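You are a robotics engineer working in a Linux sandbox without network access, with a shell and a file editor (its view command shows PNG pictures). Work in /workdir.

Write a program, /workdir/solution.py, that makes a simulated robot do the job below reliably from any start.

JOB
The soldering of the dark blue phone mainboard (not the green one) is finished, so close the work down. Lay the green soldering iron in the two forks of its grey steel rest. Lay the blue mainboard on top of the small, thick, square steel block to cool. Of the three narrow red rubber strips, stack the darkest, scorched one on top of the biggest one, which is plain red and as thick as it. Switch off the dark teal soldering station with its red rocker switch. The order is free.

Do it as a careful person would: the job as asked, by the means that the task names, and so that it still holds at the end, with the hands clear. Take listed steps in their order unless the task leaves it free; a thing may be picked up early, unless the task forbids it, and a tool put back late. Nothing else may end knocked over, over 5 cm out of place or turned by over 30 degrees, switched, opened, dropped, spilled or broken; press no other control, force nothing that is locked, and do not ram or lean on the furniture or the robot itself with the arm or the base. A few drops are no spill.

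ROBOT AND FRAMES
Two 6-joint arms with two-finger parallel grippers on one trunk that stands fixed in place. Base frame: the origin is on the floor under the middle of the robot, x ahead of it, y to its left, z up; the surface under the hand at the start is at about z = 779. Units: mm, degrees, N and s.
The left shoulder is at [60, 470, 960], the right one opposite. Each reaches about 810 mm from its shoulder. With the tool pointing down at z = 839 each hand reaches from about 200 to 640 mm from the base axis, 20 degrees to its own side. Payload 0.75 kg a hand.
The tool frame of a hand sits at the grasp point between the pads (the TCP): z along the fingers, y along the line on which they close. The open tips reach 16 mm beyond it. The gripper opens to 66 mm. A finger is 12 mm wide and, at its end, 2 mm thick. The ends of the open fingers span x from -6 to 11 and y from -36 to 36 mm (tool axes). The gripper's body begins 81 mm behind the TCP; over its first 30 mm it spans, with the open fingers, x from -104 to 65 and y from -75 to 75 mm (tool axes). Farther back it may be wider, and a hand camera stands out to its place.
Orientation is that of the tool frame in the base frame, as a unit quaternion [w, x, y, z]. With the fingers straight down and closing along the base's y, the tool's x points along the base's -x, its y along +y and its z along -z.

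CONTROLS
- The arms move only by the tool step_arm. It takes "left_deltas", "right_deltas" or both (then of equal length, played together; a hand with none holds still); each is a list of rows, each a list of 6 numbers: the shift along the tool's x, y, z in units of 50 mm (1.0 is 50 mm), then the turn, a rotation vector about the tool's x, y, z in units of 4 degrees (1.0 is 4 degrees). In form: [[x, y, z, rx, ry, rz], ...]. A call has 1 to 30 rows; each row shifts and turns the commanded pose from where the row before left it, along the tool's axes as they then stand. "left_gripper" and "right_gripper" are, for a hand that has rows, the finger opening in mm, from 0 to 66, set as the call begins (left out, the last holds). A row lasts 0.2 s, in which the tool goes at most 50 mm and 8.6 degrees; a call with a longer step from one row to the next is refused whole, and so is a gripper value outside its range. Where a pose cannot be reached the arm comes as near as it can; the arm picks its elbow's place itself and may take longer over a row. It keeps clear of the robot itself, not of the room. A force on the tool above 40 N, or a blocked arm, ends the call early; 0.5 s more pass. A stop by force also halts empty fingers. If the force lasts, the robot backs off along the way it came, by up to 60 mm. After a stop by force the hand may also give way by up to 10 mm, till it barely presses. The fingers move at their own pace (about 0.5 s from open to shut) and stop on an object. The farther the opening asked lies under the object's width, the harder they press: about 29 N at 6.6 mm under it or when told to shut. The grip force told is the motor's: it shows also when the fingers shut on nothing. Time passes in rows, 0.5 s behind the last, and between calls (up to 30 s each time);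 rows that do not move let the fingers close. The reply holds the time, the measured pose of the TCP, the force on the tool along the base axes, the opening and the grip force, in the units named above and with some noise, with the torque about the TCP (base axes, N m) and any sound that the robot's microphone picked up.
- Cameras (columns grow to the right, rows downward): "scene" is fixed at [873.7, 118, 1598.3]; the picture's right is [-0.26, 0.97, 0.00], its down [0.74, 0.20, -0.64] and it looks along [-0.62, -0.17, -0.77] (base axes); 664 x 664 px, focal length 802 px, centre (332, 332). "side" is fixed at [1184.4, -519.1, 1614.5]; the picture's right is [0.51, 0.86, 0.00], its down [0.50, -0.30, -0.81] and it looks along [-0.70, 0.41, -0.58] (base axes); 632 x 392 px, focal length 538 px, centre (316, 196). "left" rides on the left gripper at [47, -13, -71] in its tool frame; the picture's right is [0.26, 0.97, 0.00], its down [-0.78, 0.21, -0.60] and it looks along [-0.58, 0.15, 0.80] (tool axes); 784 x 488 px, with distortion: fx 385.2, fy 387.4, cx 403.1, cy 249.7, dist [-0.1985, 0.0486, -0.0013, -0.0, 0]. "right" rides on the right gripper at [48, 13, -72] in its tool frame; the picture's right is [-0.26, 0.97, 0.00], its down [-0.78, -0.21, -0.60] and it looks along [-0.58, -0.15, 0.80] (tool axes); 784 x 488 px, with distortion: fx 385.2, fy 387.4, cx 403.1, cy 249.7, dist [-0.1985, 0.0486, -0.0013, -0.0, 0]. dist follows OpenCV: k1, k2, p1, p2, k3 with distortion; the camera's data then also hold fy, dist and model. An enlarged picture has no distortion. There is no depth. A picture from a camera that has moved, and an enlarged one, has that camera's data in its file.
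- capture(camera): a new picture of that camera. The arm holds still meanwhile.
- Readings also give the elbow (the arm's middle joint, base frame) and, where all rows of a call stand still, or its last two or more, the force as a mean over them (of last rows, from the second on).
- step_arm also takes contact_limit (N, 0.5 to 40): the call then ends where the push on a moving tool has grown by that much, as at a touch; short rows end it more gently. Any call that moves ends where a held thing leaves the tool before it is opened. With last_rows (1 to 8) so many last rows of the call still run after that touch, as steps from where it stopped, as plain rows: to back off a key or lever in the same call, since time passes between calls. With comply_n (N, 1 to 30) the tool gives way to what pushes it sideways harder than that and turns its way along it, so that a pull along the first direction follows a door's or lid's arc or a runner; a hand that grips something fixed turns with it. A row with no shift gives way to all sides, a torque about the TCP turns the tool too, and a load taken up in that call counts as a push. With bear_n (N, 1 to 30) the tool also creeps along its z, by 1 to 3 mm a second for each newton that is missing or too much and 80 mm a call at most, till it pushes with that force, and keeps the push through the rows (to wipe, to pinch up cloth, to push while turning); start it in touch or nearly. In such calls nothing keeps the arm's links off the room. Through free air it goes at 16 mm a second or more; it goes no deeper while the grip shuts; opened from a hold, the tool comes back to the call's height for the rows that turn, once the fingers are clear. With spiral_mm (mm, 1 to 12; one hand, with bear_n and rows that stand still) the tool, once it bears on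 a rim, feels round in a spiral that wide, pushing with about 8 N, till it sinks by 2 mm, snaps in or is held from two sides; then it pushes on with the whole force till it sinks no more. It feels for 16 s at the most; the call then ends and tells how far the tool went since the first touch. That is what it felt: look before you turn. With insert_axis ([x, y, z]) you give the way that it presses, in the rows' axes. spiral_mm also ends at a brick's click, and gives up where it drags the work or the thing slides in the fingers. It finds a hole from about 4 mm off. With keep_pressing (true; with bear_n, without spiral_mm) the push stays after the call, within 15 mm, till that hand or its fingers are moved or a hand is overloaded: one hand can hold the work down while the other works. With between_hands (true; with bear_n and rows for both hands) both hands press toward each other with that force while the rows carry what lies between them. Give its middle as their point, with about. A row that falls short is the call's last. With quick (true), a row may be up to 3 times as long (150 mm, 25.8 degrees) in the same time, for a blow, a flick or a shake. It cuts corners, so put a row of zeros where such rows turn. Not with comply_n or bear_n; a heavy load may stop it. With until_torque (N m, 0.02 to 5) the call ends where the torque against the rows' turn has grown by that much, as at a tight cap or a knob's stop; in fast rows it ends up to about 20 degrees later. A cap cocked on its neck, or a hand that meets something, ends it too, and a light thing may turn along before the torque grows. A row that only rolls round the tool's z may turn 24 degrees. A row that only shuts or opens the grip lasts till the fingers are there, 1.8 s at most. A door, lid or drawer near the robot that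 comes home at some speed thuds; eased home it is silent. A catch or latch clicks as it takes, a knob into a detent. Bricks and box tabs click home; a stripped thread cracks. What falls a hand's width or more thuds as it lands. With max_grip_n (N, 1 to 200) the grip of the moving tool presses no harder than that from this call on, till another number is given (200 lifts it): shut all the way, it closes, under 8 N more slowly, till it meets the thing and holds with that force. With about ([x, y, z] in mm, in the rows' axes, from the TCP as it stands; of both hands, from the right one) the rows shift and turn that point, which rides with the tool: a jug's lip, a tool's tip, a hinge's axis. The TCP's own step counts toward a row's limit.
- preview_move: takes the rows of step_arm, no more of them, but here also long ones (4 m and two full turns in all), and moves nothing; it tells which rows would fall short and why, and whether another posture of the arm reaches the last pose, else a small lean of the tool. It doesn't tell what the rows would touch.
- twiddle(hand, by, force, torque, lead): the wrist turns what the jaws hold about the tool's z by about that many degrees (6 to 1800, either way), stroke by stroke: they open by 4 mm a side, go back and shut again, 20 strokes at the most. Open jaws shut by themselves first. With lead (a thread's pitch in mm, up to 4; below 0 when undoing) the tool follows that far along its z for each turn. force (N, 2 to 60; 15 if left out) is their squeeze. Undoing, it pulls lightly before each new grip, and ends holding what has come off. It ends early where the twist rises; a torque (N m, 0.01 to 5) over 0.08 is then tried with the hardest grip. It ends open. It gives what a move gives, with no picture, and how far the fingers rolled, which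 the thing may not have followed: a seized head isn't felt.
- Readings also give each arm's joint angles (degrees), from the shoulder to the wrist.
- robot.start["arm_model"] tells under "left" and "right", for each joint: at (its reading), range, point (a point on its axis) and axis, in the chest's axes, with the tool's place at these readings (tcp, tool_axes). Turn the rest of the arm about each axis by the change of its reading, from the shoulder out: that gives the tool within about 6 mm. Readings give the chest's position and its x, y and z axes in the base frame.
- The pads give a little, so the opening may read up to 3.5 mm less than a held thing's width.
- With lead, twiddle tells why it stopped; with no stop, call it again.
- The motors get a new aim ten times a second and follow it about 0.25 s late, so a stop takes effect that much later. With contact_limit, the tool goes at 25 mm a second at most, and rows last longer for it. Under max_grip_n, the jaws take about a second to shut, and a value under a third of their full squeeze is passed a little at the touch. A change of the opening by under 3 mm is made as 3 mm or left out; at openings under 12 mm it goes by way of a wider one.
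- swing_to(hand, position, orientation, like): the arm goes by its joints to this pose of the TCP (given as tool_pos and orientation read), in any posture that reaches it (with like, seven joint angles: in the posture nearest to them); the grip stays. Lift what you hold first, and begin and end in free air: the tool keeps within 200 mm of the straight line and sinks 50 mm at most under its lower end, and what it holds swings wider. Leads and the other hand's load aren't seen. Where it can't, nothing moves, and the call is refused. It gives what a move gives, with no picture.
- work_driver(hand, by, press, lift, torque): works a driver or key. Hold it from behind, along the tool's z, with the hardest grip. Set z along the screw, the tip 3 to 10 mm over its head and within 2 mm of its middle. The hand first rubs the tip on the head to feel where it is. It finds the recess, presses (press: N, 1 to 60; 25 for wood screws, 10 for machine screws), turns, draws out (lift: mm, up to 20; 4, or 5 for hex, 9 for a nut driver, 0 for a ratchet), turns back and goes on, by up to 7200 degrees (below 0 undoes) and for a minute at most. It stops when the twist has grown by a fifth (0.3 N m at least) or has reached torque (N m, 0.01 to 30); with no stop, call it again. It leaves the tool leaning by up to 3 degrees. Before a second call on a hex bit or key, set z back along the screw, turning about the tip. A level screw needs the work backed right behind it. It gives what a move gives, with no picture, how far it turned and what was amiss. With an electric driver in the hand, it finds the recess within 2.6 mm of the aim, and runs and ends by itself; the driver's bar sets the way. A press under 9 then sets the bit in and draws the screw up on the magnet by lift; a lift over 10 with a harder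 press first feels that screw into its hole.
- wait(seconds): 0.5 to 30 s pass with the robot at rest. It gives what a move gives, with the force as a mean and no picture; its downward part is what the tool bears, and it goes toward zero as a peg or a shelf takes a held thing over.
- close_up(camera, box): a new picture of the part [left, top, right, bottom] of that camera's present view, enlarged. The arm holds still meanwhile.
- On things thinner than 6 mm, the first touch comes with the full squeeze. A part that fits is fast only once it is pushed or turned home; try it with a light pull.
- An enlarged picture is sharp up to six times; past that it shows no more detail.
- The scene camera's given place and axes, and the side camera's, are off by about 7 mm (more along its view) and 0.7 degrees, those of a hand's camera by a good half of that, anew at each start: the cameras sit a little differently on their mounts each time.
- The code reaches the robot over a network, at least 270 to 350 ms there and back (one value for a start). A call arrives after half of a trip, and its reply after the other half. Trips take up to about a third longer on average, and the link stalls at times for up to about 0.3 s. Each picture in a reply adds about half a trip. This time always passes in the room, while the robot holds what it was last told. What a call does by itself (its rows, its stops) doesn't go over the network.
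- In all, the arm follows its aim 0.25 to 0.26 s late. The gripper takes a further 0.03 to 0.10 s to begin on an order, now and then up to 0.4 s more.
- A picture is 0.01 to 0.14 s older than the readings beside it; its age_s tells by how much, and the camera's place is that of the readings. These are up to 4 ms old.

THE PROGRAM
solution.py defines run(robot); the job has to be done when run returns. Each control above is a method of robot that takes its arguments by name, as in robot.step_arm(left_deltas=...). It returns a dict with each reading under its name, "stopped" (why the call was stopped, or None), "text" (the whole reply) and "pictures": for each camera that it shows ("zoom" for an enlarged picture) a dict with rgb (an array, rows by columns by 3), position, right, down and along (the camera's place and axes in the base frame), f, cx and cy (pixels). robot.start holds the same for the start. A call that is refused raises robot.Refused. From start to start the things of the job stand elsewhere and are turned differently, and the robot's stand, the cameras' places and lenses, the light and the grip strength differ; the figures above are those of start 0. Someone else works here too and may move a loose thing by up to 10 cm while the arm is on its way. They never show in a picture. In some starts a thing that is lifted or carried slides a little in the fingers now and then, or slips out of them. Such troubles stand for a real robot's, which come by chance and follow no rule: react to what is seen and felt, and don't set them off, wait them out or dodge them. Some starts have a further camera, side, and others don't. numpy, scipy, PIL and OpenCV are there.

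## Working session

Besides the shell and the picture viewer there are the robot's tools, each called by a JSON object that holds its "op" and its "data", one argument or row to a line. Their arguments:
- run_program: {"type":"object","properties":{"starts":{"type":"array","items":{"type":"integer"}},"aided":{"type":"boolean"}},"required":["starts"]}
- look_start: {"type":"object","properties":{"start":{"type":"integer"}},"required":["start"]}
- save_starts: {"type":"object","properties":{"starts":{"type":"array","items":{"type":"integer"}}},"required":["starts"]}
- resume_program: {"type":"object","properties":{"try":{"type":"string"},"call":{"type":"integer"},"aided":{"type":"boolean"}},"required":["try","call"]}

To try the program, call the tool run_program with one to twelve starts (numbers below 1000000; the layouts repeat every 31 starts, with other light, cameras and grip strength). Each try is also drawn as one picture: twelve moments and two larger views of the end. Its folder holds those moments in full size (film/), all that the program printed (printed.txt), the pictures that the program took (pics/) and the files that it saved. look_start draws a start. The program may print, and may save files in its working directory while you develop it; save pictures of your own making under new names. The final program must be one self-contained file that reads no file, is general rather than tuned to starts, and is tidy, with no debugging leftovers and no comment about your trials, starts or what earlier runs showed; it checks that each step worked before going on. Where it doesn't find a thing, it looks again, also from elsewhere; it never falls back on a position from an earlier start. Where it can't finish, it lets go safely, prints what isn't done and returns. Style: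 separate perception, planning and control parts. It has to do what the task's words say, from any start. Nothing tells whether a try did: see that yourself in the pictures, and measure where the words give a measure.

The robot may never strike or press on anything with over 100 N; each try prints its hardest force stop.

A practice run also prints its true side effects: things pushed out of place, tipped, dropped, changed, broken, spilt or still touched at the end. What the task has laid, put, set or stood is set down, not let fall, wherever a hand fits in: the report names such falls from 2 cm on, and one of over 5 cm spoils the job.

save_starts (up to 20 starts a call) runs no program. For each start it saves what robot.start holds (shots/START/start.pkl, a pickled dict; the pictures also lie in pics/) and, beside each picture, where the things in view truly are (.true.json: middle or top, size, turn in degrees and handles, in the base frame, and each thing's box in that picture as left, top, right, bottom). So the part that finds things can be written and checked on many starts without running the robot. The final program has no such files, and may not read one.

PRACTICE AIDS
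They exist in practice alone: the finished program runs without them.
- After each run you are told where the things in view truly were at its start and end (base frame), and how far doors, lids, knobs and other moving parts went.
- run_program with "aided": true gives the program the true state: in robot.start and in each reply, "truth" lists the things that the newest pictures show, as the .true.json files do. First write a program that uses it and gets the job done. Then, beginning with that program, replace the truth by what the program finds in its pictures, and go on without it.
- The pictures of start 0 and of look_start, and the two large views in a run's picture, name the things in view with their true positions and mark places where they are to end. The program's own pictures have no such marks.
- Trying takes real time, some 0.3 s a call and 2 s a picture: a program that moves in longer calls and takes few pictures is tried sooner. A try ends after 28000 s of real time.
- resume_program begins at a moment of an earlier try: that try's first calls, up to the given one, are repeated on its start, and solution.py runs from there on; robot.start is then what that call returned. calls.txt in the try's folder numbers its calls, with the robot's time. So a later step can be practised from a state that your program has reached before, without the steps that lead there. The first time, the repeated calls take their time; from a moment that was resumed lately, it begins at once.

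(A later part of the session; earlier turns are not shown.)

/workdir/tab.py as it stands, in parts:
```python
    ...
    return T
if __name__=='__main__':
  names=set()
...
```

View /workdir/v/m.png

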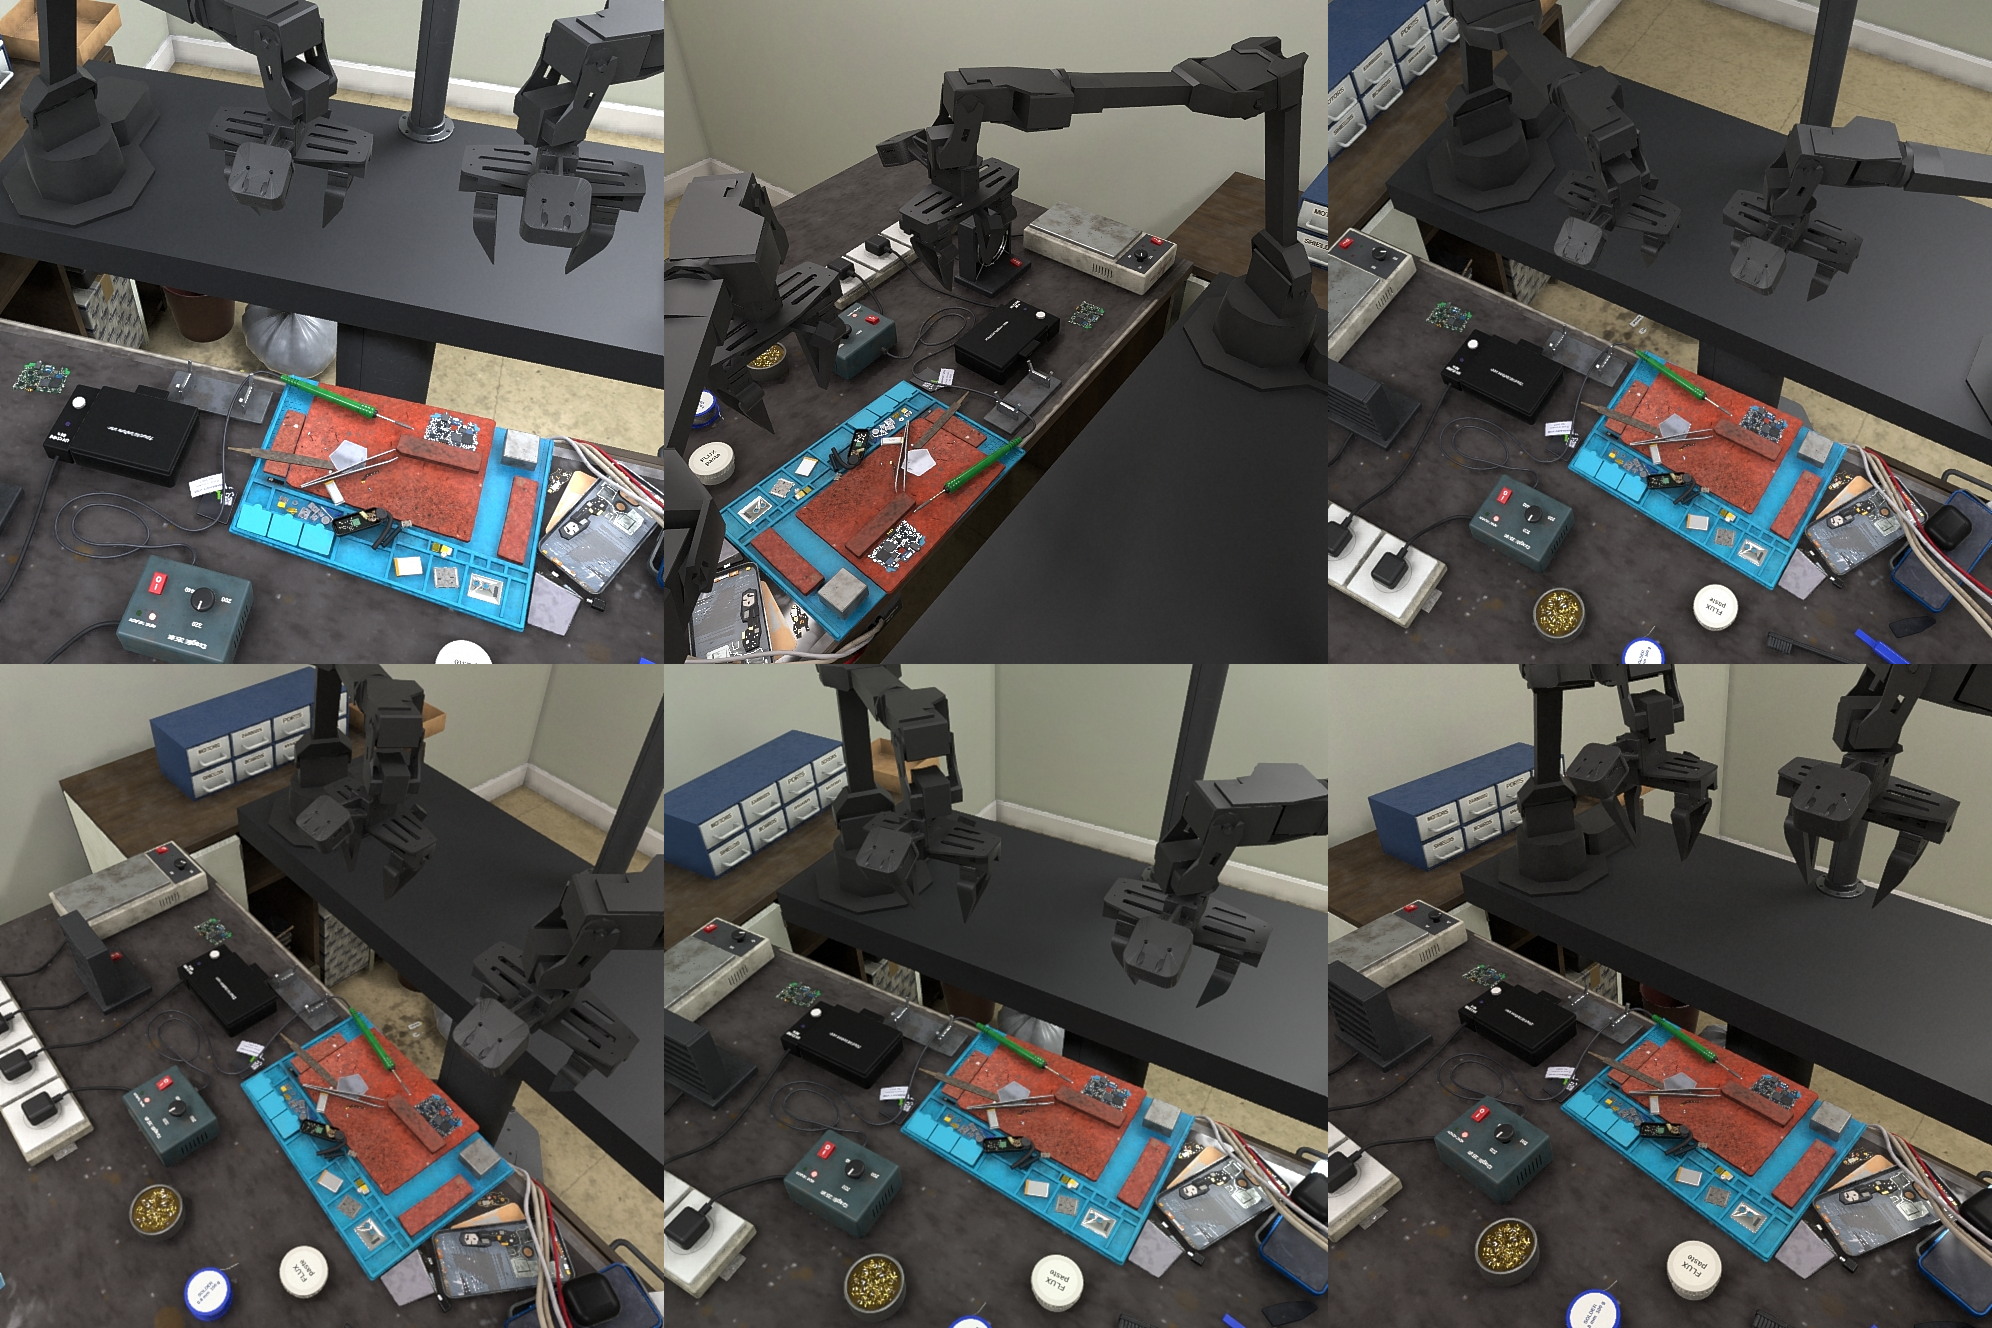

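View /workdir/v/a.png

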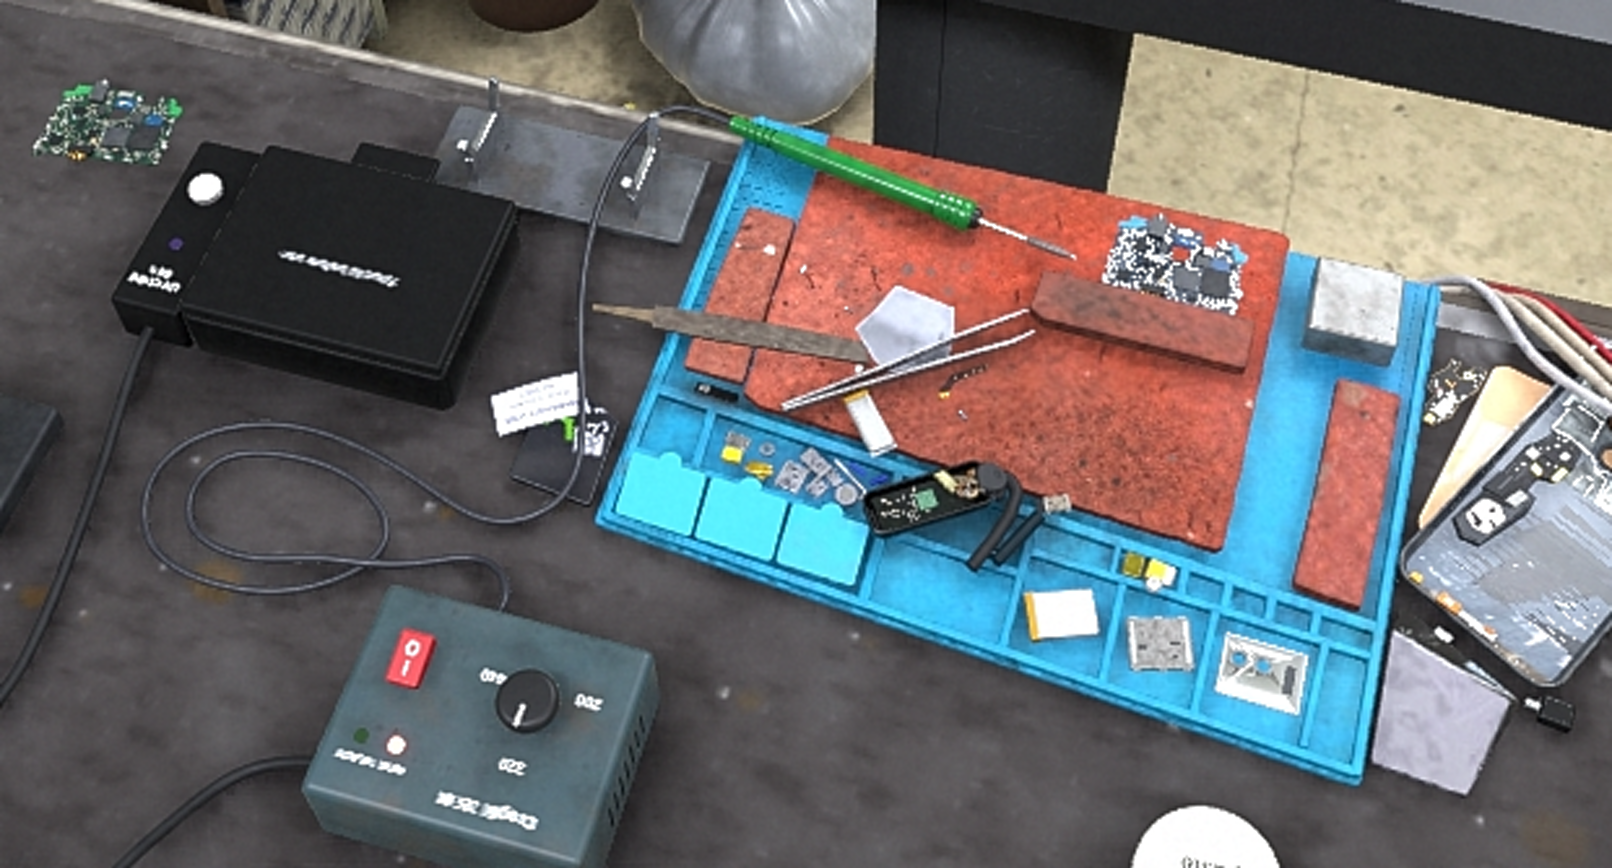

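```bash
cd /workdir; cat > solution.py <<'EOF'
import numpy as np, pickle
from scipy.spatial.transform import Rotation as Rot
def R_of(q): return Rot.from_quat([q[1],q[2],q[3],q[0]]).as_matrix()
DOWN=np.diag([-1.,1,-1])
LOG=[]
def run(robot):
    st=robot.start
    def call(name,**k):
        r=getattr(robot,name)(**k); LOG.append((name,k,r))
        print(name,{a:b for a,b in k.items() if 'deltas' not in a},'->',list(r.get('pictures',{})), r.get('stopped'))
        return r
    sc=st['pictures']['scene']
    def proj(P):
        d=np.array(P)-sc['position']; return sc['cx']+sc['f']*d@sc['right']/(d@sc['along']), sc['cy']+sc['f']*d@sc['down']/(d@sc['along'])
    for P,w in [([347,-155,800],65),([321,3,795],75),([335,160,790],75),([606,-118,830],55)]:
        u,v=proj(P); r=call('close_up',camera='scene',box=[int(u-w),int(v-w),int(u+w),int(v+w)])
    print(r['text'])
    cmd={h:(np.array(st[h+'_tool_pos']),R_of(st[h+'_orientation'])) for h in('left','right')}
    def move(h,p,R,n=None,**k):
        p0,R0=cmd[h]; p=np.array(p,float)
        rv=Rot.from_matrix(R0.T@R).as_rotvec()
        n=n or int(max(1,np.ceil(np.linalg.norm(p-p0)/30),np.ceil(np.degrees(np.linalg.norm(rv))/6)))
        rows=[];Rc=R0
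        for i in range(n):
            rows.append(list(Rc.T@(p-p0)/n/50)+list(np.degrees(rv)/n/4)); Rc=Rc@Rot.from_rotvec(rv/n).as_matrix()
        r=call('step_arm',**{h+'_deltas':rows},**k); cmd[h]=(p,R)
        print('  cmd',p,'got',r[h+'_tool_pos'],np.round(np.degrees(Rot.from_matrix(R_of(r[h+'_orientation'])@R.T).as_rotvec()),1),r[h+'_ft_force'],r['time'])
        return r
    r=move('right',[330,-155,950],DOWN); print(r['text'])
    move('right',[330,-155,900],DOWN)
    move('right',[330,-155,900],DOWN)
    move('right',[340,-155,860],DOWN)
    move('right',[320,-20,860],DOWN)
    move('right',[320,-20,860],DOWN,right_gripper=30)
    move('right',[320,-20,860],DOWN,right_gripper=0)
    move('right',[320,-20,860],Rot.from_euler('z',80,degrees=True).as_matrix()@DOWN,right_gripper=66)
    move('right',[560,-118,900],Rot.from_euler('z',30,degrees=True).as_matrix()@Rot.from_euler('y',-25,degrees=True).as_matrix()@DOWN)
    move('left',[324,135,900],DOWN)
    move('left',[324,135,840],DOWN)
    move('left',[324,135,840],Rot.from_euler('z',-90,degrees=True).as_matrix()@DOWN)
    pickle.dump(LOG,open('log.pkl','wb'))
EOF
```

```text
(no output)
```

{"op": "run_program", "data": {
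  "starts": [0],
  "aided": true
}}

```text
start 0: the program ran to its end; ended at 27 s after 16 calls; force stops 0; side effects: none; picture: runs/003_start0/film.png
truly, at the start (base frame, mm): soldering iron middle [321.0, 3.0, 795.0], turned -101.0 degrees; iron rest top [347.0, -155.0, 804.0], turned -90.0 degrees; blue phone mainboard middle [324.0, 135.0, 790.0], turned -90.0 degrees; steel bench block middle [331.0, 217.0, 793.0], turned -90.0 degrees; scorched rubber block middle [361.0, 125.0, 792.0], turned -90.0 degrees; long rubber block middle [417.0, 225.0, 787.0], turned 0.0 degrees; soldering station switch middle [606.0, -118.0, 830.0], turned to 12.0 degrees (shut -12.0, open 12.0); iron rest middle [347.0, -155.0, 800.0], turned 0.0 degrees; wide rubber offcut middle [390.0, -54.0, 785.0], turned 0.0 degrees; flat file middle [412.0, -52.0, 789.0], turned -83.0 degrees; tin heat shield middle [392.0, 23.0, 788.0], turned -90.0 degrees; tweezers arm middle [411.0, 23.0, 793.0], turned to -0.0 degrees (shut 0.0, open 5.0); curved tweezers middle [413.0, 32.0, 792.0], turned -55.0 degrees; black key flex middle [441.0, -50.0, 783.0], turned -94.0 degrees; red soldering pad middle [372.0, 70.0, 785.0], turned -92.0 degrees; charging board middle [353.0, 264.0, 781.0], turned -28.0 degrees
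truly, at the end (base frame, mm): soldering iron middle [321.0, 3.0, 795.0], turned -101.0 degrees; iron rest top [347.0, -155.0, 804.0], turned -90.0 degrees; blue phone mainboard middle [324.0, 135.0, 790.0], turned -90.0 degrees; steel bench block middle [331.0, 217.0, 793.0], turned -90.0 degrees; scorched rubber block middle [361.0, 125.0, 792.0], turned -90.0 degrees; long rubber block middle [417.0, 225.0, 787.0], turned 0.0 degrees; soldering station switch middle [606.0, -118.0, 830.0], turned to 12.0 degrees (shut -12.0, open 12.0); red soldering pad middle [372.0, 70.0, 785.0], turned -92.0 degrees; temperature dial middle [614.0, -67.0, 839.0], turned to 120.0 degrees (shut 0.0, open 240.0); silicone work mat middle [414.0, 84.0, 784.0], turned -92.0 degrees; soldering station middle [620.0, -85.0, 804.0], turned -90.0 degrees; key flex strip middle [408.0, 53.0, 788.0], turned -42.0 degrees; tin heat shield middle [392.0, 23.0, 788.0], turned -90.0 degrees; soldering iron cord middle [498.0, -173.0, 784.0]; spare part pack middle [481.0, -105.0, 782.0], turned 0.0 degrees; right mat lid middle [495.0, -58.0, 788.0], turned to -0.0 degrees (shut 0.0, open 130.0)
truly, parts that move: soldering station switch turns from -12 (shut) to 12 (open) degrees: 12 at the start, 12 to 12 on the way, 12 at the end; tweezers arm turns from 0 (shut) to 5 (open) degrees: -0 at the start, -0 to -0 on the way, -0 at the end; curing box lid turns from 0 (shut) to 100 (open) degrees: -0 at the start, -0 to -0 on the way, -0 at the end; curing box button slides from 0 (shut) to 2 (open) mm: -0 at the start, -0 to -0 on the way, -0 at the end; temperature dial turns from 0 (shut) to 240 (open) degrees: 120 at the start, 120 to 120 on the way, 120 at the end; right mat lid turns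 from 0 (shut) to 130 (open) degrees: -0 at the start, -0 to -0 on the way, -0 at the end; middle mat lid turns from 0 (shut) to 130 (open) degrees: -0 at the start, -0 to -0 on the way, -0 at the end
': 'scene', 'box': [162, 322, 292, 452]} -> ['zoom'] None
close_up {'camera': 'scene', 'box': [282, 325, 432, 475]} -> ['zoom'] None
close_up {'camera': 'scene', 'box': [409, 365, 559, 515]} -> ['zoom'] None
close_up {'camera': 'scene', 'box': [116, 527, 226, 637]} -> ['zoom'] None
6.04 times; it has an f, cx and cy of its own
step_arm {} -> [] None
  cmd [ 330. -155.  950.] got [329.0, -152.9, 943.9] [-1.   1.1  0.2] [12.8, 15.7, 1.3] 3.9
time: 3.9
left_tool_pos: [307.7, 175.8, 1080.4]
left_orientation: [-0.003, 0.0, 1.0, 0.004]
left_ft_force: [-2.7, 2.4, -1.8]
left_ft_torque: [-0.06, -0.06, -0.02]
left_grip_width: 65.9
left_grip_force: 0.1
left_joint angles: [49.9, 5.5, 0.0, 79.3, 0.0, 95.8, 49.9]
left_elbow: [117.1, 403.0, 1252.9]
right_tool_pos: [329.0, -152.9, 943.9]
right_orientation: [-0.01, -0.002, 1.0, -0.009]
right_ft_force: [12.8, 15.7, 1.3]
right_ft_torque: [-0.34, 0.2, 0.0]
right_grip_width: 65.9
right_grip_force: 0.0
right_joint angles: [49.6, 15.0, 0.0, 92.7, 0.2, 73.8, 49.3]
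right_elbow: [147.8, -366.9, 1233.9]
right joints allow a turn about the tool's z of: [120.0, -220.0]
chest position: [-0.1, 0.1, 959.9]
chest axes: [[1.0, 0.0, 0.0], [0.0, 1.0, 0.0], [0.0, 0.0, 1.0]]
step_arm {} -> [] None
  cmd [ 330. -155.  900.] got [330.1, -152.8, 908.9] [ 0.6 -0.3  0.3] [1.7, 3.1, 6.3] 5.2
step_arm {} -> [] None
  cmd [ 330. -155.  900.] got [330.1, -152.7, 908.2] [ 0.7 -0.3  0.2] [1.2, 3.0, 7.3] 6.2
step_arm {} -> [] None
  cmd [ 340. -155.  860.] got [339.1, -152.6, 868.8] [ 0.7 -0.3  0.2] [2.5, 3.6, 7.1] 7.5
step_arm {} -> [] None
  cmd [320. -20. 860.] got [319.9, -22.5, 863.2] [0.2 0.1 0.2] [-10.8, -18.7, -1.2] 9.4
step_arm {'right_gripper': 30} -> [] None
  cmd [320. -20. 860.] got [320.3, -21.3, 863.4] [ 0.1 -0.1  0.2] [-7.0, -13.3, 1.0] 10.7
step_arm {'right_gripper': 0} -> [] None
  cmd [320. -20. 860.] got [320.2, -21.0, 863.4] [ 0.2 -0.1  0.1] [-6.6, -13.6, 0.8] 12.1
step_arm {'right_gripper': 66} -> [] None
  cmd [320. -20. 860.] got [320.8, -20.5, 864.0] [ 0.1 -0.2 -0.6] [-7.2, -12.9, 1.1] 16.1
step_arm {} -> [] None
  cmd [ 560. -118.  900.] got [554.7, -118.7, 900.6] [0.1 0.7 0.3] [-18.6, -14.1, 0.1] 19.0
step_arm {} -> [] None
  cmd [324. 135. 900.] got [326.3, 135.0, 906.6] [-0.3 -0.3  0.1] [3.3, -1.2, 4.9] 21.2
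step_arm {} -> [] None
  cmd [324. 135. 840.] got [326.6, 134.1, 846.9] [-0.3 -0.3  0. ] [2.7, -1.7, 5.5] 22.5
step_arm {} -> [] None
  cmd [324. 135. 840.] got [325.7, 134.6, 843.2] [-0.4 -0.4  0.6] [-4.0, 6.1, 1.3] 26.4
```

```bash
cd /workdir; ls -R runs | head -60; cat runs/003_start0/calls.txt | cut -c1-200; python3 -c "
import cv2,glob,numpy as np
f=sorted(glob.glob('runs/003_start0/pics/*zoom*.png')); ims=[cv2.imread(x) for x in f]; print([i.shape for i in ims])
cv2.imwrite('v/m.png',np.vstack([np.hstack(ims[:2]),np.hstack(ims[2:4])]))
"
```

```text
runs:
003_start0

runs/003_start0:
calls.txt
film
film.png
log.pkl
pics
printed.txt
solution.py

runs/003_start0/film:
00_0s.png
01_5s.png
02_5s.png
03_11s.png
04_11s.png
05_16s.png
06_16s.png
07_21s.png
08_21s.png
09_26s.png
10_26s.png
11_27s.png

runs/003_start0/pics:
000_left.json
000_left.png
000_right.json
000_right.png
000_scene.json
000_scene.png
000_side.json
000_side.png
001_zoom.json
001_zoom.png
002_zoom.json
002_zoom.png
003_zoom.json
003_zoom.png
004_zoom.json
004_zoom.png
1 0.2 s close_up
2 0.8 s close_up
3 1.3 s close_up
4 1.9 s close_up
5 3.9 s step_arm
6 5.2 s step_arm
7 6.2 s step_arm
8 7.5 s step_arm
9 9.4 s step_arm
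10 10.7 s step_arm
11 12.1 s step_arm
12 16.1 s step_arm
13 19.0 s step_arm
14 21.2 s step_arm
15 22.5 s step_arm
16 26.4 s step_arm
[(664, 664, 3), (664, 664, 3), (664, 664, 3), (664, 664, 3)]
```

View /workdir/v/m.png

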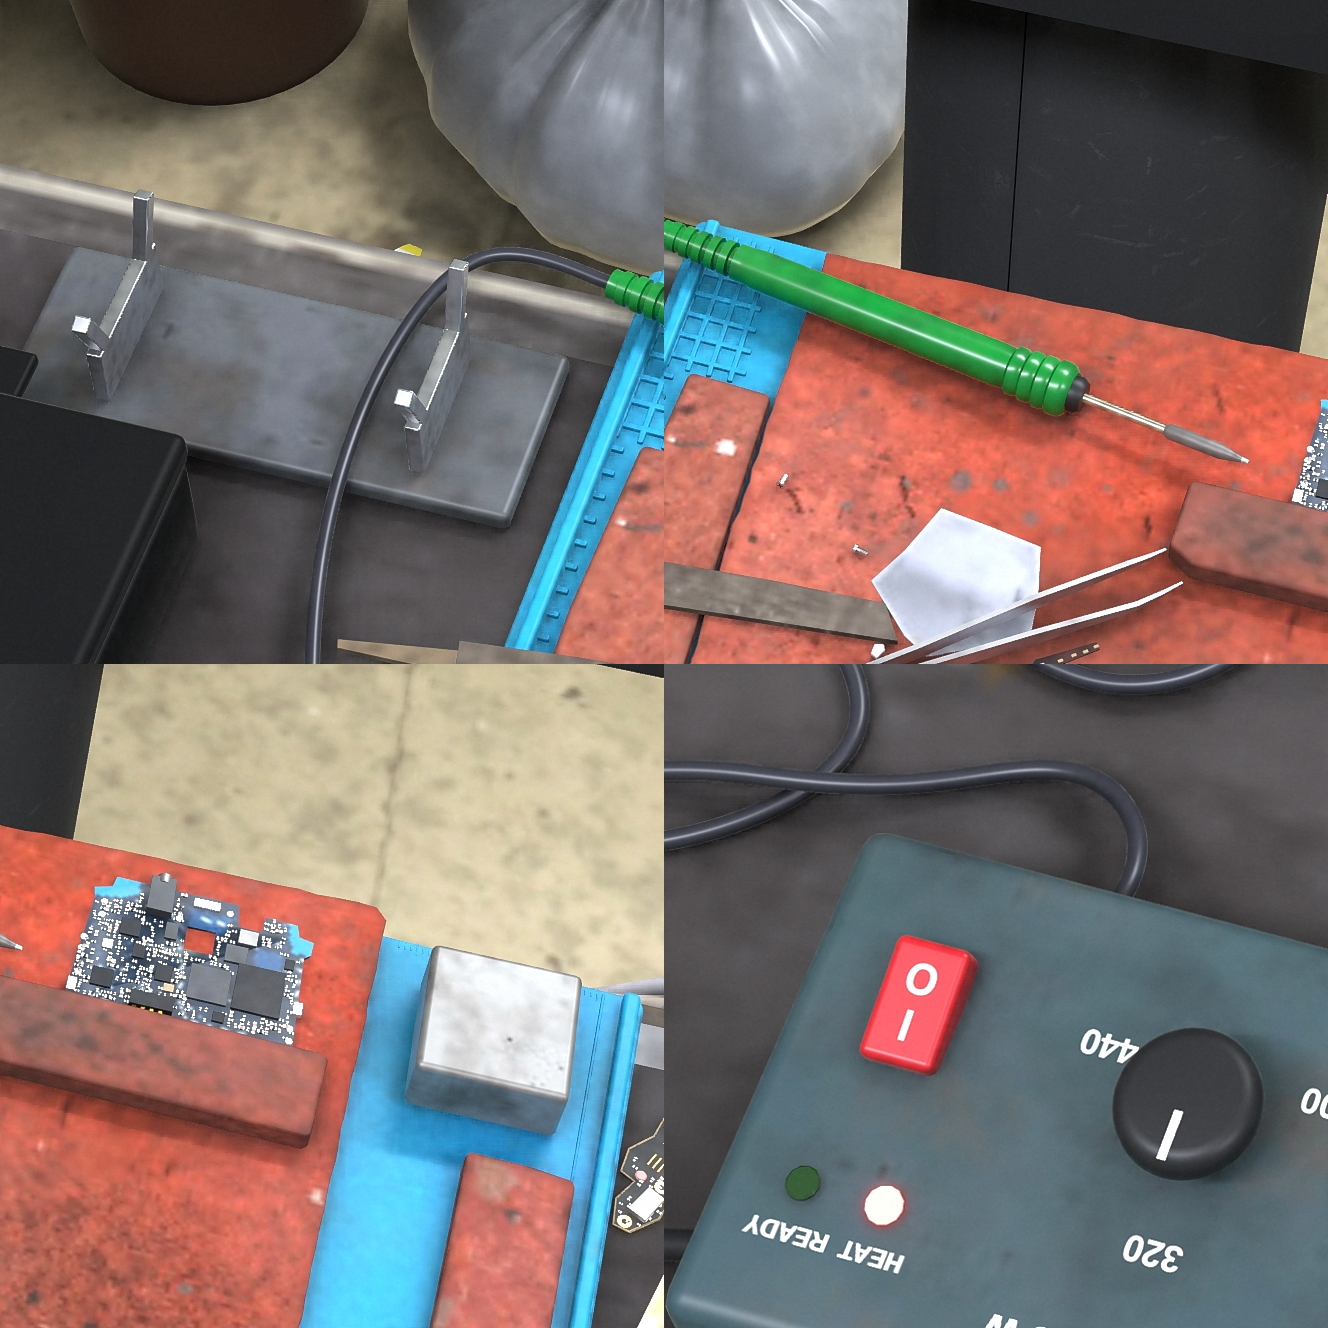

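```bash
cd /workdir; cat > explib.py <<'EOF'
import numpy as np, pickle
from scipy.spatial.transform import Rotation as Rot
def R_of(q): return Rot.from_quat([q[1],q[2],q[3],q[0]]).as_matrix()
DOWN=np.diag([-1.,1,-1])
def Rz(a): return Rot.from_euler('z',a,degrees=True).as_matrix()
def Ry(a): return Rot.from_euler('y',a,degrees=True).as_matrix()
def Rx(a): return Rot.from_euler('x',a,degrees=True).as_matrix()
class X:
    def __init__(s,robot):
        s.robot=robot; s.LOG=[('start',{},robot.start)]; st=robot.start
        s.cmd={h:(np.array(st[h+'_tool_pos']),R_of(st[h+'_orientation'])) for h in('left','right')}
    def call(s,name,**k):
        r=getattr(s.robot,name)(**k); s.LOG.append((name,k,r))
        print(len(s.LOG)-1,name,{a:b for a,b in k.items() if 'deltas' not in a}, r.get('stopped'))
        return r
    def zoom(s,P,w,cam='scene'):
        sc=s.robot.start['pictures'][cam]
        d=np.array(P)-sc['position']; u,v= sc['cx']+sc['f']*d@sc['right']/(d@sc['along']), sc['cy']+sc['f']*d@sc['down']/(d@sc['along'])
        H,W=sc['rgb'].shape[:2]
        u=np.clip(u,w,W-w);v=np.clip(v,w,H-w)
        return s.call('close_up',camera=cam,box=[int(u-w),int(v-w),int(u+w),int(v+w)])
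    def move(s,h,p,R,n=None,hold=0,**k):
        p0,R0=s.cmd[h]; p=np.array(p,float)
        rv=Rot.from_matrix(R0.T@R).as_rotvec()
        n=n or int(max(1,np.ceil(np.linalg.norm(p-p0)/30),np.ceil(np.degrees(np.linalg.norm(rv))/6)))
        rows=[];Rc=R0
        for i in range(n):
            rows.append(list(Rc.T@(p-p0)/n/50)+list(np.degrees(rv)/n/4)); Rc=Rc@Rot.from_rotvec(rv/n).as_matrix()
        rows+=[[0]*6]*hold
        r=s.call('step_arm',**{h+'_deltas':rows},**k); s.cmd[h]=(p,R)
        print('  cmd',p,'got',r[h+'_tool_pos'],np.round(np.degrees(Rot.from_matrix(R_of(r[h+'_orientation'])@R.T).as_rotvec()),1),r[h+'_ft_force'],r[h+'_grip_width'],r[h+'_grip_force'],r['time'])
        return r
    def save(s): pickle.dump(s.LOG,open('log.pkl','wb'))
EOF
cat explib.py > solution.py; cat >> solution.py <<'EOF'
def run(robot):
    x=X(robot)
    def mc(h,*a,**k):
        x.move(h,*a,**k); r=x.call('capture',camera=h); return r
    r=mc('right',[300,-155,950],DOWN); print(r['text']); print(r.keys()); print(r['truth'])
    mc('right',[347,-155,860],DOWN)
    mc('right',[347,-155,860],Rz(90)@DOWN)
    mc('right',[320,-20,860],Rz(79)@DOWN)
    mc('right',[320,-20,830],Rz(79)@DOWN,right_gripper=30)
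    mc('right',[320,-20,860],Rz(79)@DOWN,right_gripper=0)
    mc('right',[560,-118,900],Rz(30)@Ry(-25)@DOWN,right_gripper=66)
    mc('right',[598,-118,870],Rz(30)@Ry(-25)@DOWN,right_gripper=0)
    x.move('right',[400,-300,1000],DOWN)
    mc('left',[324,135,950],DOWN)
    mc('left',[324,135,840],DOWN)
    mc('left',[361,125,840],Rz(-90)@DOWN)
    mc('left',[417,225,840],DOWN)
    x.save()
EOF
```

```text
(no output)
```

{"op": "run_program", "data": {
  "starts": [0],
  "aided": true
}}

```text
start 0: the program ran to its end; ended at 37 s after 25 calls; force stops 0; side effects: none; picture: runs/004_start0/film.png
truly, at the start (base frame, mm): soldering iron middle [321.0, 3.0, 795.0], turned -101.0 degrees; iron rest top [347.0, -155.0, 804.0], turned -90.0 degrees; blue phone mainboard middle [324.0, 135.0, 790.0], turned -90.0 degrees; steel bench block middle [331.0, 217.0, 793.0], turned -90.0 degrees; scorched rubber block middle [361.0, 125.0, 792.0], turned -90.0 degrees; long rubber block middle [417.0, 225.0, 787.0], turned 0.0 degrees; soldering station switch middle [606.0, -118.0, 830.0], turned to 12.0 degrees (shut -12.0, open 12.0); iron rest middle [347.0, -155.0, 800.0], turned 0.0 degrees; wide rubber offcut middle [390.0, -54.0, 785.0], turned 0.0 degrees; flat file middle [412.0, -52.0, 789.0], turned -83.0 degrees; tin heat shield middle [392.0, 23.0, 788.0], turned -90.0 degrees; tweezers arm middle [411.0, 23.0, 793.0], turned to -0.0 degrees (shut 0.0, open 5.0); curved tweezers middle [413.0, 32.0, 792.0], turned -55.0 degrees; black key flex middle [441.0, -50.0, 783.0], turned -94.0 degrees; red soldering pad middle [372.0, 70.0, 785.0], turned -92.0 degrees; charging board middle [353.0, 264.0, 781.0], turned -28.0 degrees
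truly, at the end (base frame, mm): soldering iron middle [321.0, 3.0, 795.0], turned -101.0 degrees; iron rest top [347.0, -155.0, 804.0], turned -90.0 degrees; blue phone mainboard middle [324.0, 135.0, 790.0], turned -90.0 degrees; steel bench block middle [331.0, 217.0, 793.0], turned -90.0 degrees; scorched rubber block middle [361.0, 125.0, 792.0], turned -90.0 degrees; long rubber block middle [417.0, 225.0, 787.0], turned 0.0 degrees; soldering station switch middle [606.0, -118.0, 830.0], turned to 12.0 degrees (shut -12.0, open 12.0); charging board middle [353.0, 264.0, 781.0], turned -28.0 degrees; loudspeaker module middle [396.0, 296.0, 785.0], turned -28.0 degrees; earbud cell middle [475.0, 154.0, 785.0], turned -101.0 degrees; white ear tip middle [482.0, 152.0, 789.0], turned -87.0 degrees; camera bracket middle [506.0, 201.0, 784.0], turned -92.0 degrees; copper heat spreader middle [388.0, 307.0, 780.0], turned -12.0 degrees; taped sensor middle [475.0, 142.0, 785.0], turned -94.0 degrees; broken display piece middle [498.0, 275.0, 781.0], turned 0.0 degrees; phone back cover middle [398.0, 319.0, 784.0], turned -121.0 degrees
truly, parts that move: soldering station switch turns from -12 (shut) to 12 (open) degrees: 12 at the start, 12 to 12 on the way, 12 at the end; tweezers arm turns from 0 (shut) to 5 (open) degrees: -0 at the start, -0 to -0 on the way, -0 at the end; curing box lid turns from 0 (shut) to 100 (open) degrees: -0 at the start, -0 to -0 on the way, -0 at the end; curing box button slides from 0 (shut) to 2 (open) mm: -0 at the start, -0 to -0 on the way, -0 at the end; temperature dial turns from 0 (shut) to 240 (open) degrees: 120 at the start, 120 to 120 on the way, 120 at the end; right mat lid turns from 0 (shut) to 130 (open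) degrees: -0 at the start, -0 to -0 on the way, -0 at the end; middle mat lid turns from 0 (shut) to 130 (open) degrees: -0 at the start, -0 to -0 on the way, -0 at the end; heating plate dial turns from 0 (shut) to 240 (open) degrees: 0 at the start, 0 to 0 on the way, 0 at the end
}, {'name': 'paper warranty label', 'centre': [466.0, -124.0, 784.0], 'corners': [[485.0, -136.0, 783.0], [465.0, -101.0, 784.0], [447.0, -112.0, 784.0], [468.0, -146.0, 782.0]], 'top_z': 785.0, 'own_corners': [[447.0, -112.0, 784.0], [468.0, -146.0, 782.0], [485.0, -136.0, 783.0], [465.0, -101.0, 784.0]], 'lies_open': 1.0}, {'name': 'black key flex', 'centre': [441.0, -50.0, 783.0], 'size': [20.0, 5.0, 1.0], 'yaw': -94.0, 'tilt': 0, 'foot_top_z': [783.0, 784.0]}, {'name': 'spare part pack', 'centre': [481.0, -105.0, 782.0], 'size': [51.0, 39.0, 4.0], 'yaw': 0.0, 'tilt': 0, 'foot_top_z': [780.0, 784.0]}]
3 step_arm {} None
  cmd [ 347. -155.  860.] got [344.6, -155.2, 866.4] [0.1 0.1 0.2] [-6.2, -5.4, 2.2] 65.9 0.2 4.0
4 capture {'camera': 'right'} None
5 step_arm {} None
  cmd [ 347. -155.  860.] got [346.8, -154.1, 864.0] [ 0.5 -0.2 -0.2] [-4.4, -4.5, 2.5] 65.9 0.0 8.4
6 capture {'camera': 'right'} None
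7 step_arm {} None
  cmd [320. -20. 860.] got [319.8, -22.6, 863.4] [0.4 0.2 0.2] [-11.0, -20.2, -0.7] 65.9 0.2 10.8
8 capture {'camera': 'right'} None
9 step_arm {'right_gripper': 30} None
  cmd [320. -20. 830.] got [322.2, -18.1, 839.8] [ 0.9 -0.3  0.2] [3.1, 5.2, 5.5] 30.1 0.0 12.4
10 capture {'camera': 'right'} None
11 step_arm {'right_gripper': 0} None
  cmd [320. -20. 860.] got [317.8, -25.3, 843.5] [-1.7  0.8  0.1] [-2.8, -4.7, -7.8] 0.0 22.3 14.5
12 capture {'camera': 'right'} None
13 step_arm {'right_gripper': 66} None
  cmd [ 560. -118.  900.] got [554.7, -117.9, 900.7] [-0.1  0.9  0.4] [-18.4, -13.4, 0.3] 65.9 0.0 18.0
14 capture {'camera': 'right'} None
15 step_arm {'right_gripper': 0} None
  cmd [ 598. -118.  870.] got [593.7, -116.9, 871.7] [ 0.1  0.4 -0. ] [-23.9, -15.5, -2.1] 0.0 22.5 19.8
16 capture {'camera': 'right'} None
17 step_arm {} None
  cmd [ 400. -300. 1000.] got [403.4, -297.4, 993.2] [0.1 0.3 0.6] [15.6, 8.6, 2.0] 0.0 23.0 23.2
18 step_arm {} None
  cmd [324. 135. 950.] got [324.4, 134.3, 956.6] [-0.2 -0.5  0.1] [2.9, -2.1, 5.0] 65.9 0.2 25.1
19 capture {'camera': 'left'} None
20 step_arm {} None
  cmd [324. 135. 840.] got [325.3, 133.0, 846.8] [-0.3 -0.5  0.1] [0.1, -2.8, 4.4] 65.9 0.0 27.3
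21 capture {'camera': 'left'} None
22 step_arm {} None
  cmd [361. 125. 840.] got [359.7, 124.9, 842.6] [ 0.  -0.2  0.2] [-6.6, 6.8, 2.5] 65.9 0.2 31.6
23 capture {'camera': 'left'} None
24 step_arm {} None
  cmd [417. 225. 840.] got [415.0, 223.7, 830.7] [ 0.6  1.1 -0.5] [13.3, -9.5, -5.5] 65.9 0.0 36.0
25 capture {'camera': 'left'} None
```

```bash
cd /workdir; cat > mont.py <<'EOF'
import cv2,glob,numpy as np,sys
def montage(ims,out='v/m.png',cols=2,scale=1.0,labels=None):
    H=max(i.shape[0] for i in ims);W=max(i.shape[1] for i in ims)
    rows=(len(ims)+cols-1)//cols
    M=np.zeros((H*rows,W*cols,3),np.uint8)
    for k,i in enumerate(ims):
        if i.ndim==2: i=np.dstack([i]*3)
        y,x=(k//cols)*H,(k%cols)*W
        M[y:y+i.shape[0],x:x+i.shape[1]]=i
        if labels: cv2.putText(M,str(labels[k]),(x+5,y+20),0,0.6,(0,255,255),2)
    if scale!=1: M=cv2.resize(M,None,fx=scale,fy=scale,interpolation=cv2.INTER_AREA)
    cv2.imwrite(out,M)
if __name__=='__main__':
    d=sys.argv[1]; cols=int(sys.argv[2]); scale=float(sys.argv[3])
    fs=[]
    for a in sys.argv[4:]: fs+=sorted(glob.glob(f'{d}/pics/{a}*.png'))
    montage([cv2.imread(f) for f in fs],cols=cols,scale=scale,labels=[f.split('/')[-1][:-4] for f in fs])
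EOF
ls runs/004_start0/pics | grep png; python3 mont.py runs/004_start0 2 1 001 002 003 004 005 006 007 008; cp v/m.png v/a.png;  python3 mont.py runs/004_start0 2 1 009 010 011 012; head -30 runs/004_start0/printed.txt | cut -c1-3000
```

```text
000_left.png
000_right.png
000_scene.png
000_side.png
002_right.png
004_right.png
007_right.png
009_right.png
011_right.png
014_right.png
016_right.png
019_right.png
023_left.png
025_left.png
028_left.png
030_left.png
1 step_arm {} None
  cmd [ 300. -155.  950.] got [299.0, -152.3, 944.9] [-1.   0.8  0.2] [11.0, 15.6, 1.3] 65.9 0.0 1.8
2 capture {'camera': 'right'} None
taken
dict_keys(['stopped', 'text', 'taken', 'truth', 'pictures'])
[{'name': 'soldering iron', 'centre': [321.0, 3.0, 795.0], 'size': [179.0, 15.0, 15.0], 'yaw': -101.0, 'tilt': 6, 'foot_top_z': [784.0, 805.0]}, {'name': 'iron rest', 'top': [347.0, -155.0, 804.0], 'size': [200.0, 24.0], 'yaw': -90.0}, {'name': 'blue phone mainboard', 'centre': [324.0, 135.0, 790.0], 'size': [63.0, 45.0, 4.0], 'yaw': -90.0, 'tilt': 0, 'foot_top_z': [788.0, 792.0]}, {'name': 'steel bench block', 'centre': [331.0, 217.0, 793.0], 'size': [40.0, 40.0, 20.0], 'yaw': -90.0, 'tilt': 0, 'foot_top_z': [783.0, 803.0]}, {'name': 'scorched rubber block', 'centre': [361.0, 125.0, 792.0], 'size': [100.0, 28.0, 8.0], 'yaw': -90.0, 'tilt': 0, 'foot_top_z': [788.0, 796.0]}, {'name': 'long rubber block', 'centre': [417.0, 225.0, 787.0], 'size': [106.0, 35.0, 7.0], 'yaw': 0.0, 'tilt': 0, 'foot_top_z': [783.0, 790.0]}, {'name': 'soldering station switch', 'centre': [606.0, -118.0, 830.0], 'handles': [[607.0, -118.0, 834.0]], 'moves': 'turns', 'axis': [0.0, 1.0, 0.0], 'pivot': [606.0, -118.0, 828.0], 'now': 12.0, 'shut_open': [-12.0, 12.0]}, {'name': 'iron rest', 'centre': [347.0, -155.0, 800.0], 'size':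 [50.0, 130.0, 40.0], 'yaw': 0.0, 'tilt': 0, 'foot_top_z': [780.0, 820.0]}, {'name': 'curing box lid', 'centre': [434.0, -221.0, 815.0], 'handles': [[379.0, -222.0, 816.0]], 'moves': 'turns', 'axis': [0.0, 1.0, 0.0], 'pivot': [481.0, -222.0, 815.0], 'now': -0.0, 'shut_open': [0.0, 100.0]}, {'name': 'wide rubber offcut', 'centre': [390.0, -54.0, 785.0], 'size': [92.0, 28.0, 5.0], 'yaw': 0.0, 'tilt': 0, 'foot_top_z': [783.0, 788.0]}, {'name': 'flat file', 'centre': [412.0, -52.0, 789.0], 'size': [128.0, 16.0, 2.0], 'yaw': -83.0, 'tilt': 0, 'foot_top_z': [788.0, 790.0]}, {'name': 'curing box button', 'centre': [417.0, -302.0, 811.0], 'handles': [[417.0, -302.0, 814.0]], 'moves': 'slides', 'axis': [0.0, 0.0, -1.0], 'now': -0.0, 'shut_open': [0.0, 2.0]}, {'name': 'UV curing box', 'centre': [435.0, -239.0, 795.0], 'size': [158.0, 92.0, 30.0], 'yaw': -90.0, 'tilt': 0, 'foot_top_z': [780.0, 810.0]}, {'name': 'paper warranty label', 'centre': [466.0, -124.0, 784.0], 'corners': [[485.0, -136.0, 783.0], [465.0, -101.0, 784.0], [447.0, -112.0, 784.0], [468.0, -146.0, 782.0]], 'top_z': 785.0, 'own_corners': [[447.0, -112.0, 784.0], [468.0, -146.0, 782.0], [485.0, -136.0, 783.0], [465.0, -101.0, 784.0]], 'lies_open': 1.0}, {'name': 'black key flex', 'centre': [441.0, -50.0, 783.0], 'size': [20.0, 5.0, 1.0], 'yaw': -94.0, 'tilt': 0, 'foot_top_z': [783.0, 784.0]}, {'name': 'spare part pack', 'centre': [481.0, -105.0, 782.0], 'size': [51.0, 39.0, 4.0], 'yaw': 0.0, 'tilt': 0, 'foot_top_z': [780.0, 784.0]}]
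3 step_arm {} None
  cmd [ 347. -155.  860.] got [344.6, -155.2, 866.4] [0.1 0.1 0.2] [-6.2, -5.4, 2.2] 65.9 0.2 4.0
4 capture {'camera': 'right'} None
5 step_arm {} None
  cmd [ 347. -155.  860.] got [346.8, -154.1, 864.0] [ 0.5 -0.2 -0.2] [-4.4, -4.5, 2.5] 65.9 0.0 8.4
6 capture {'camera': 'right'} None
7 step_arm {} None
  cmd [320. -20. 860.] got [319.8, -22.6, 863.4] [0.4 0.2 0.2] [-11.0, -20.2, -0.7] 65.9 0.2 10.8
8 capture {'camera': 'right'} None
9 step_arm {'right_gripper': 30} None
  cmd [320. -20. 830.] got [322.2, -18.1, 839.8] [ 0.9 -0.3  0.2] [3.1, 5.2, 5.5] 30.1 0.0 12.4
10 capture {'camera': 'right'} None
11 step_arm {'right_gripper': 0} None
  cmd [320. -20. 860.] got [317.8, -25.3, 843.5] [-1.7  0.8  0.1] [-2.8, -4.7, -7.8] 0.0 22.3 14.5
12 capture {'camera': 'right'} None
13 step_arm {'right_gripper': 66} None
  cmd [ 560. -118.  900.] got [554.7, -117.9, 900.7] [-0.1  0.9  0.4] [-18.4, -13.4, 0.3] 65.9 0.0 18.0
14 capture {'camera': 'right'} None
15 step_arm {'right_gripper': 0} None
  cmd [ 598. -118.  870.] got [593.7, -116.9, 871.7] [ 0.1  0.4 -0. ] [-23.9, -15.5, -2.1] 0.0 22.5 19.8
16 capture {'camera': 'right'} None
17 step_arm {} None
  cmd [ 400. -300. 1000.] got [403.4, -297.4, 993.2] [0.1 0.3 0.6] [15.6, 8.6, 2.0] 0.0 23.0 23.2
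18 step_arm {} None
```

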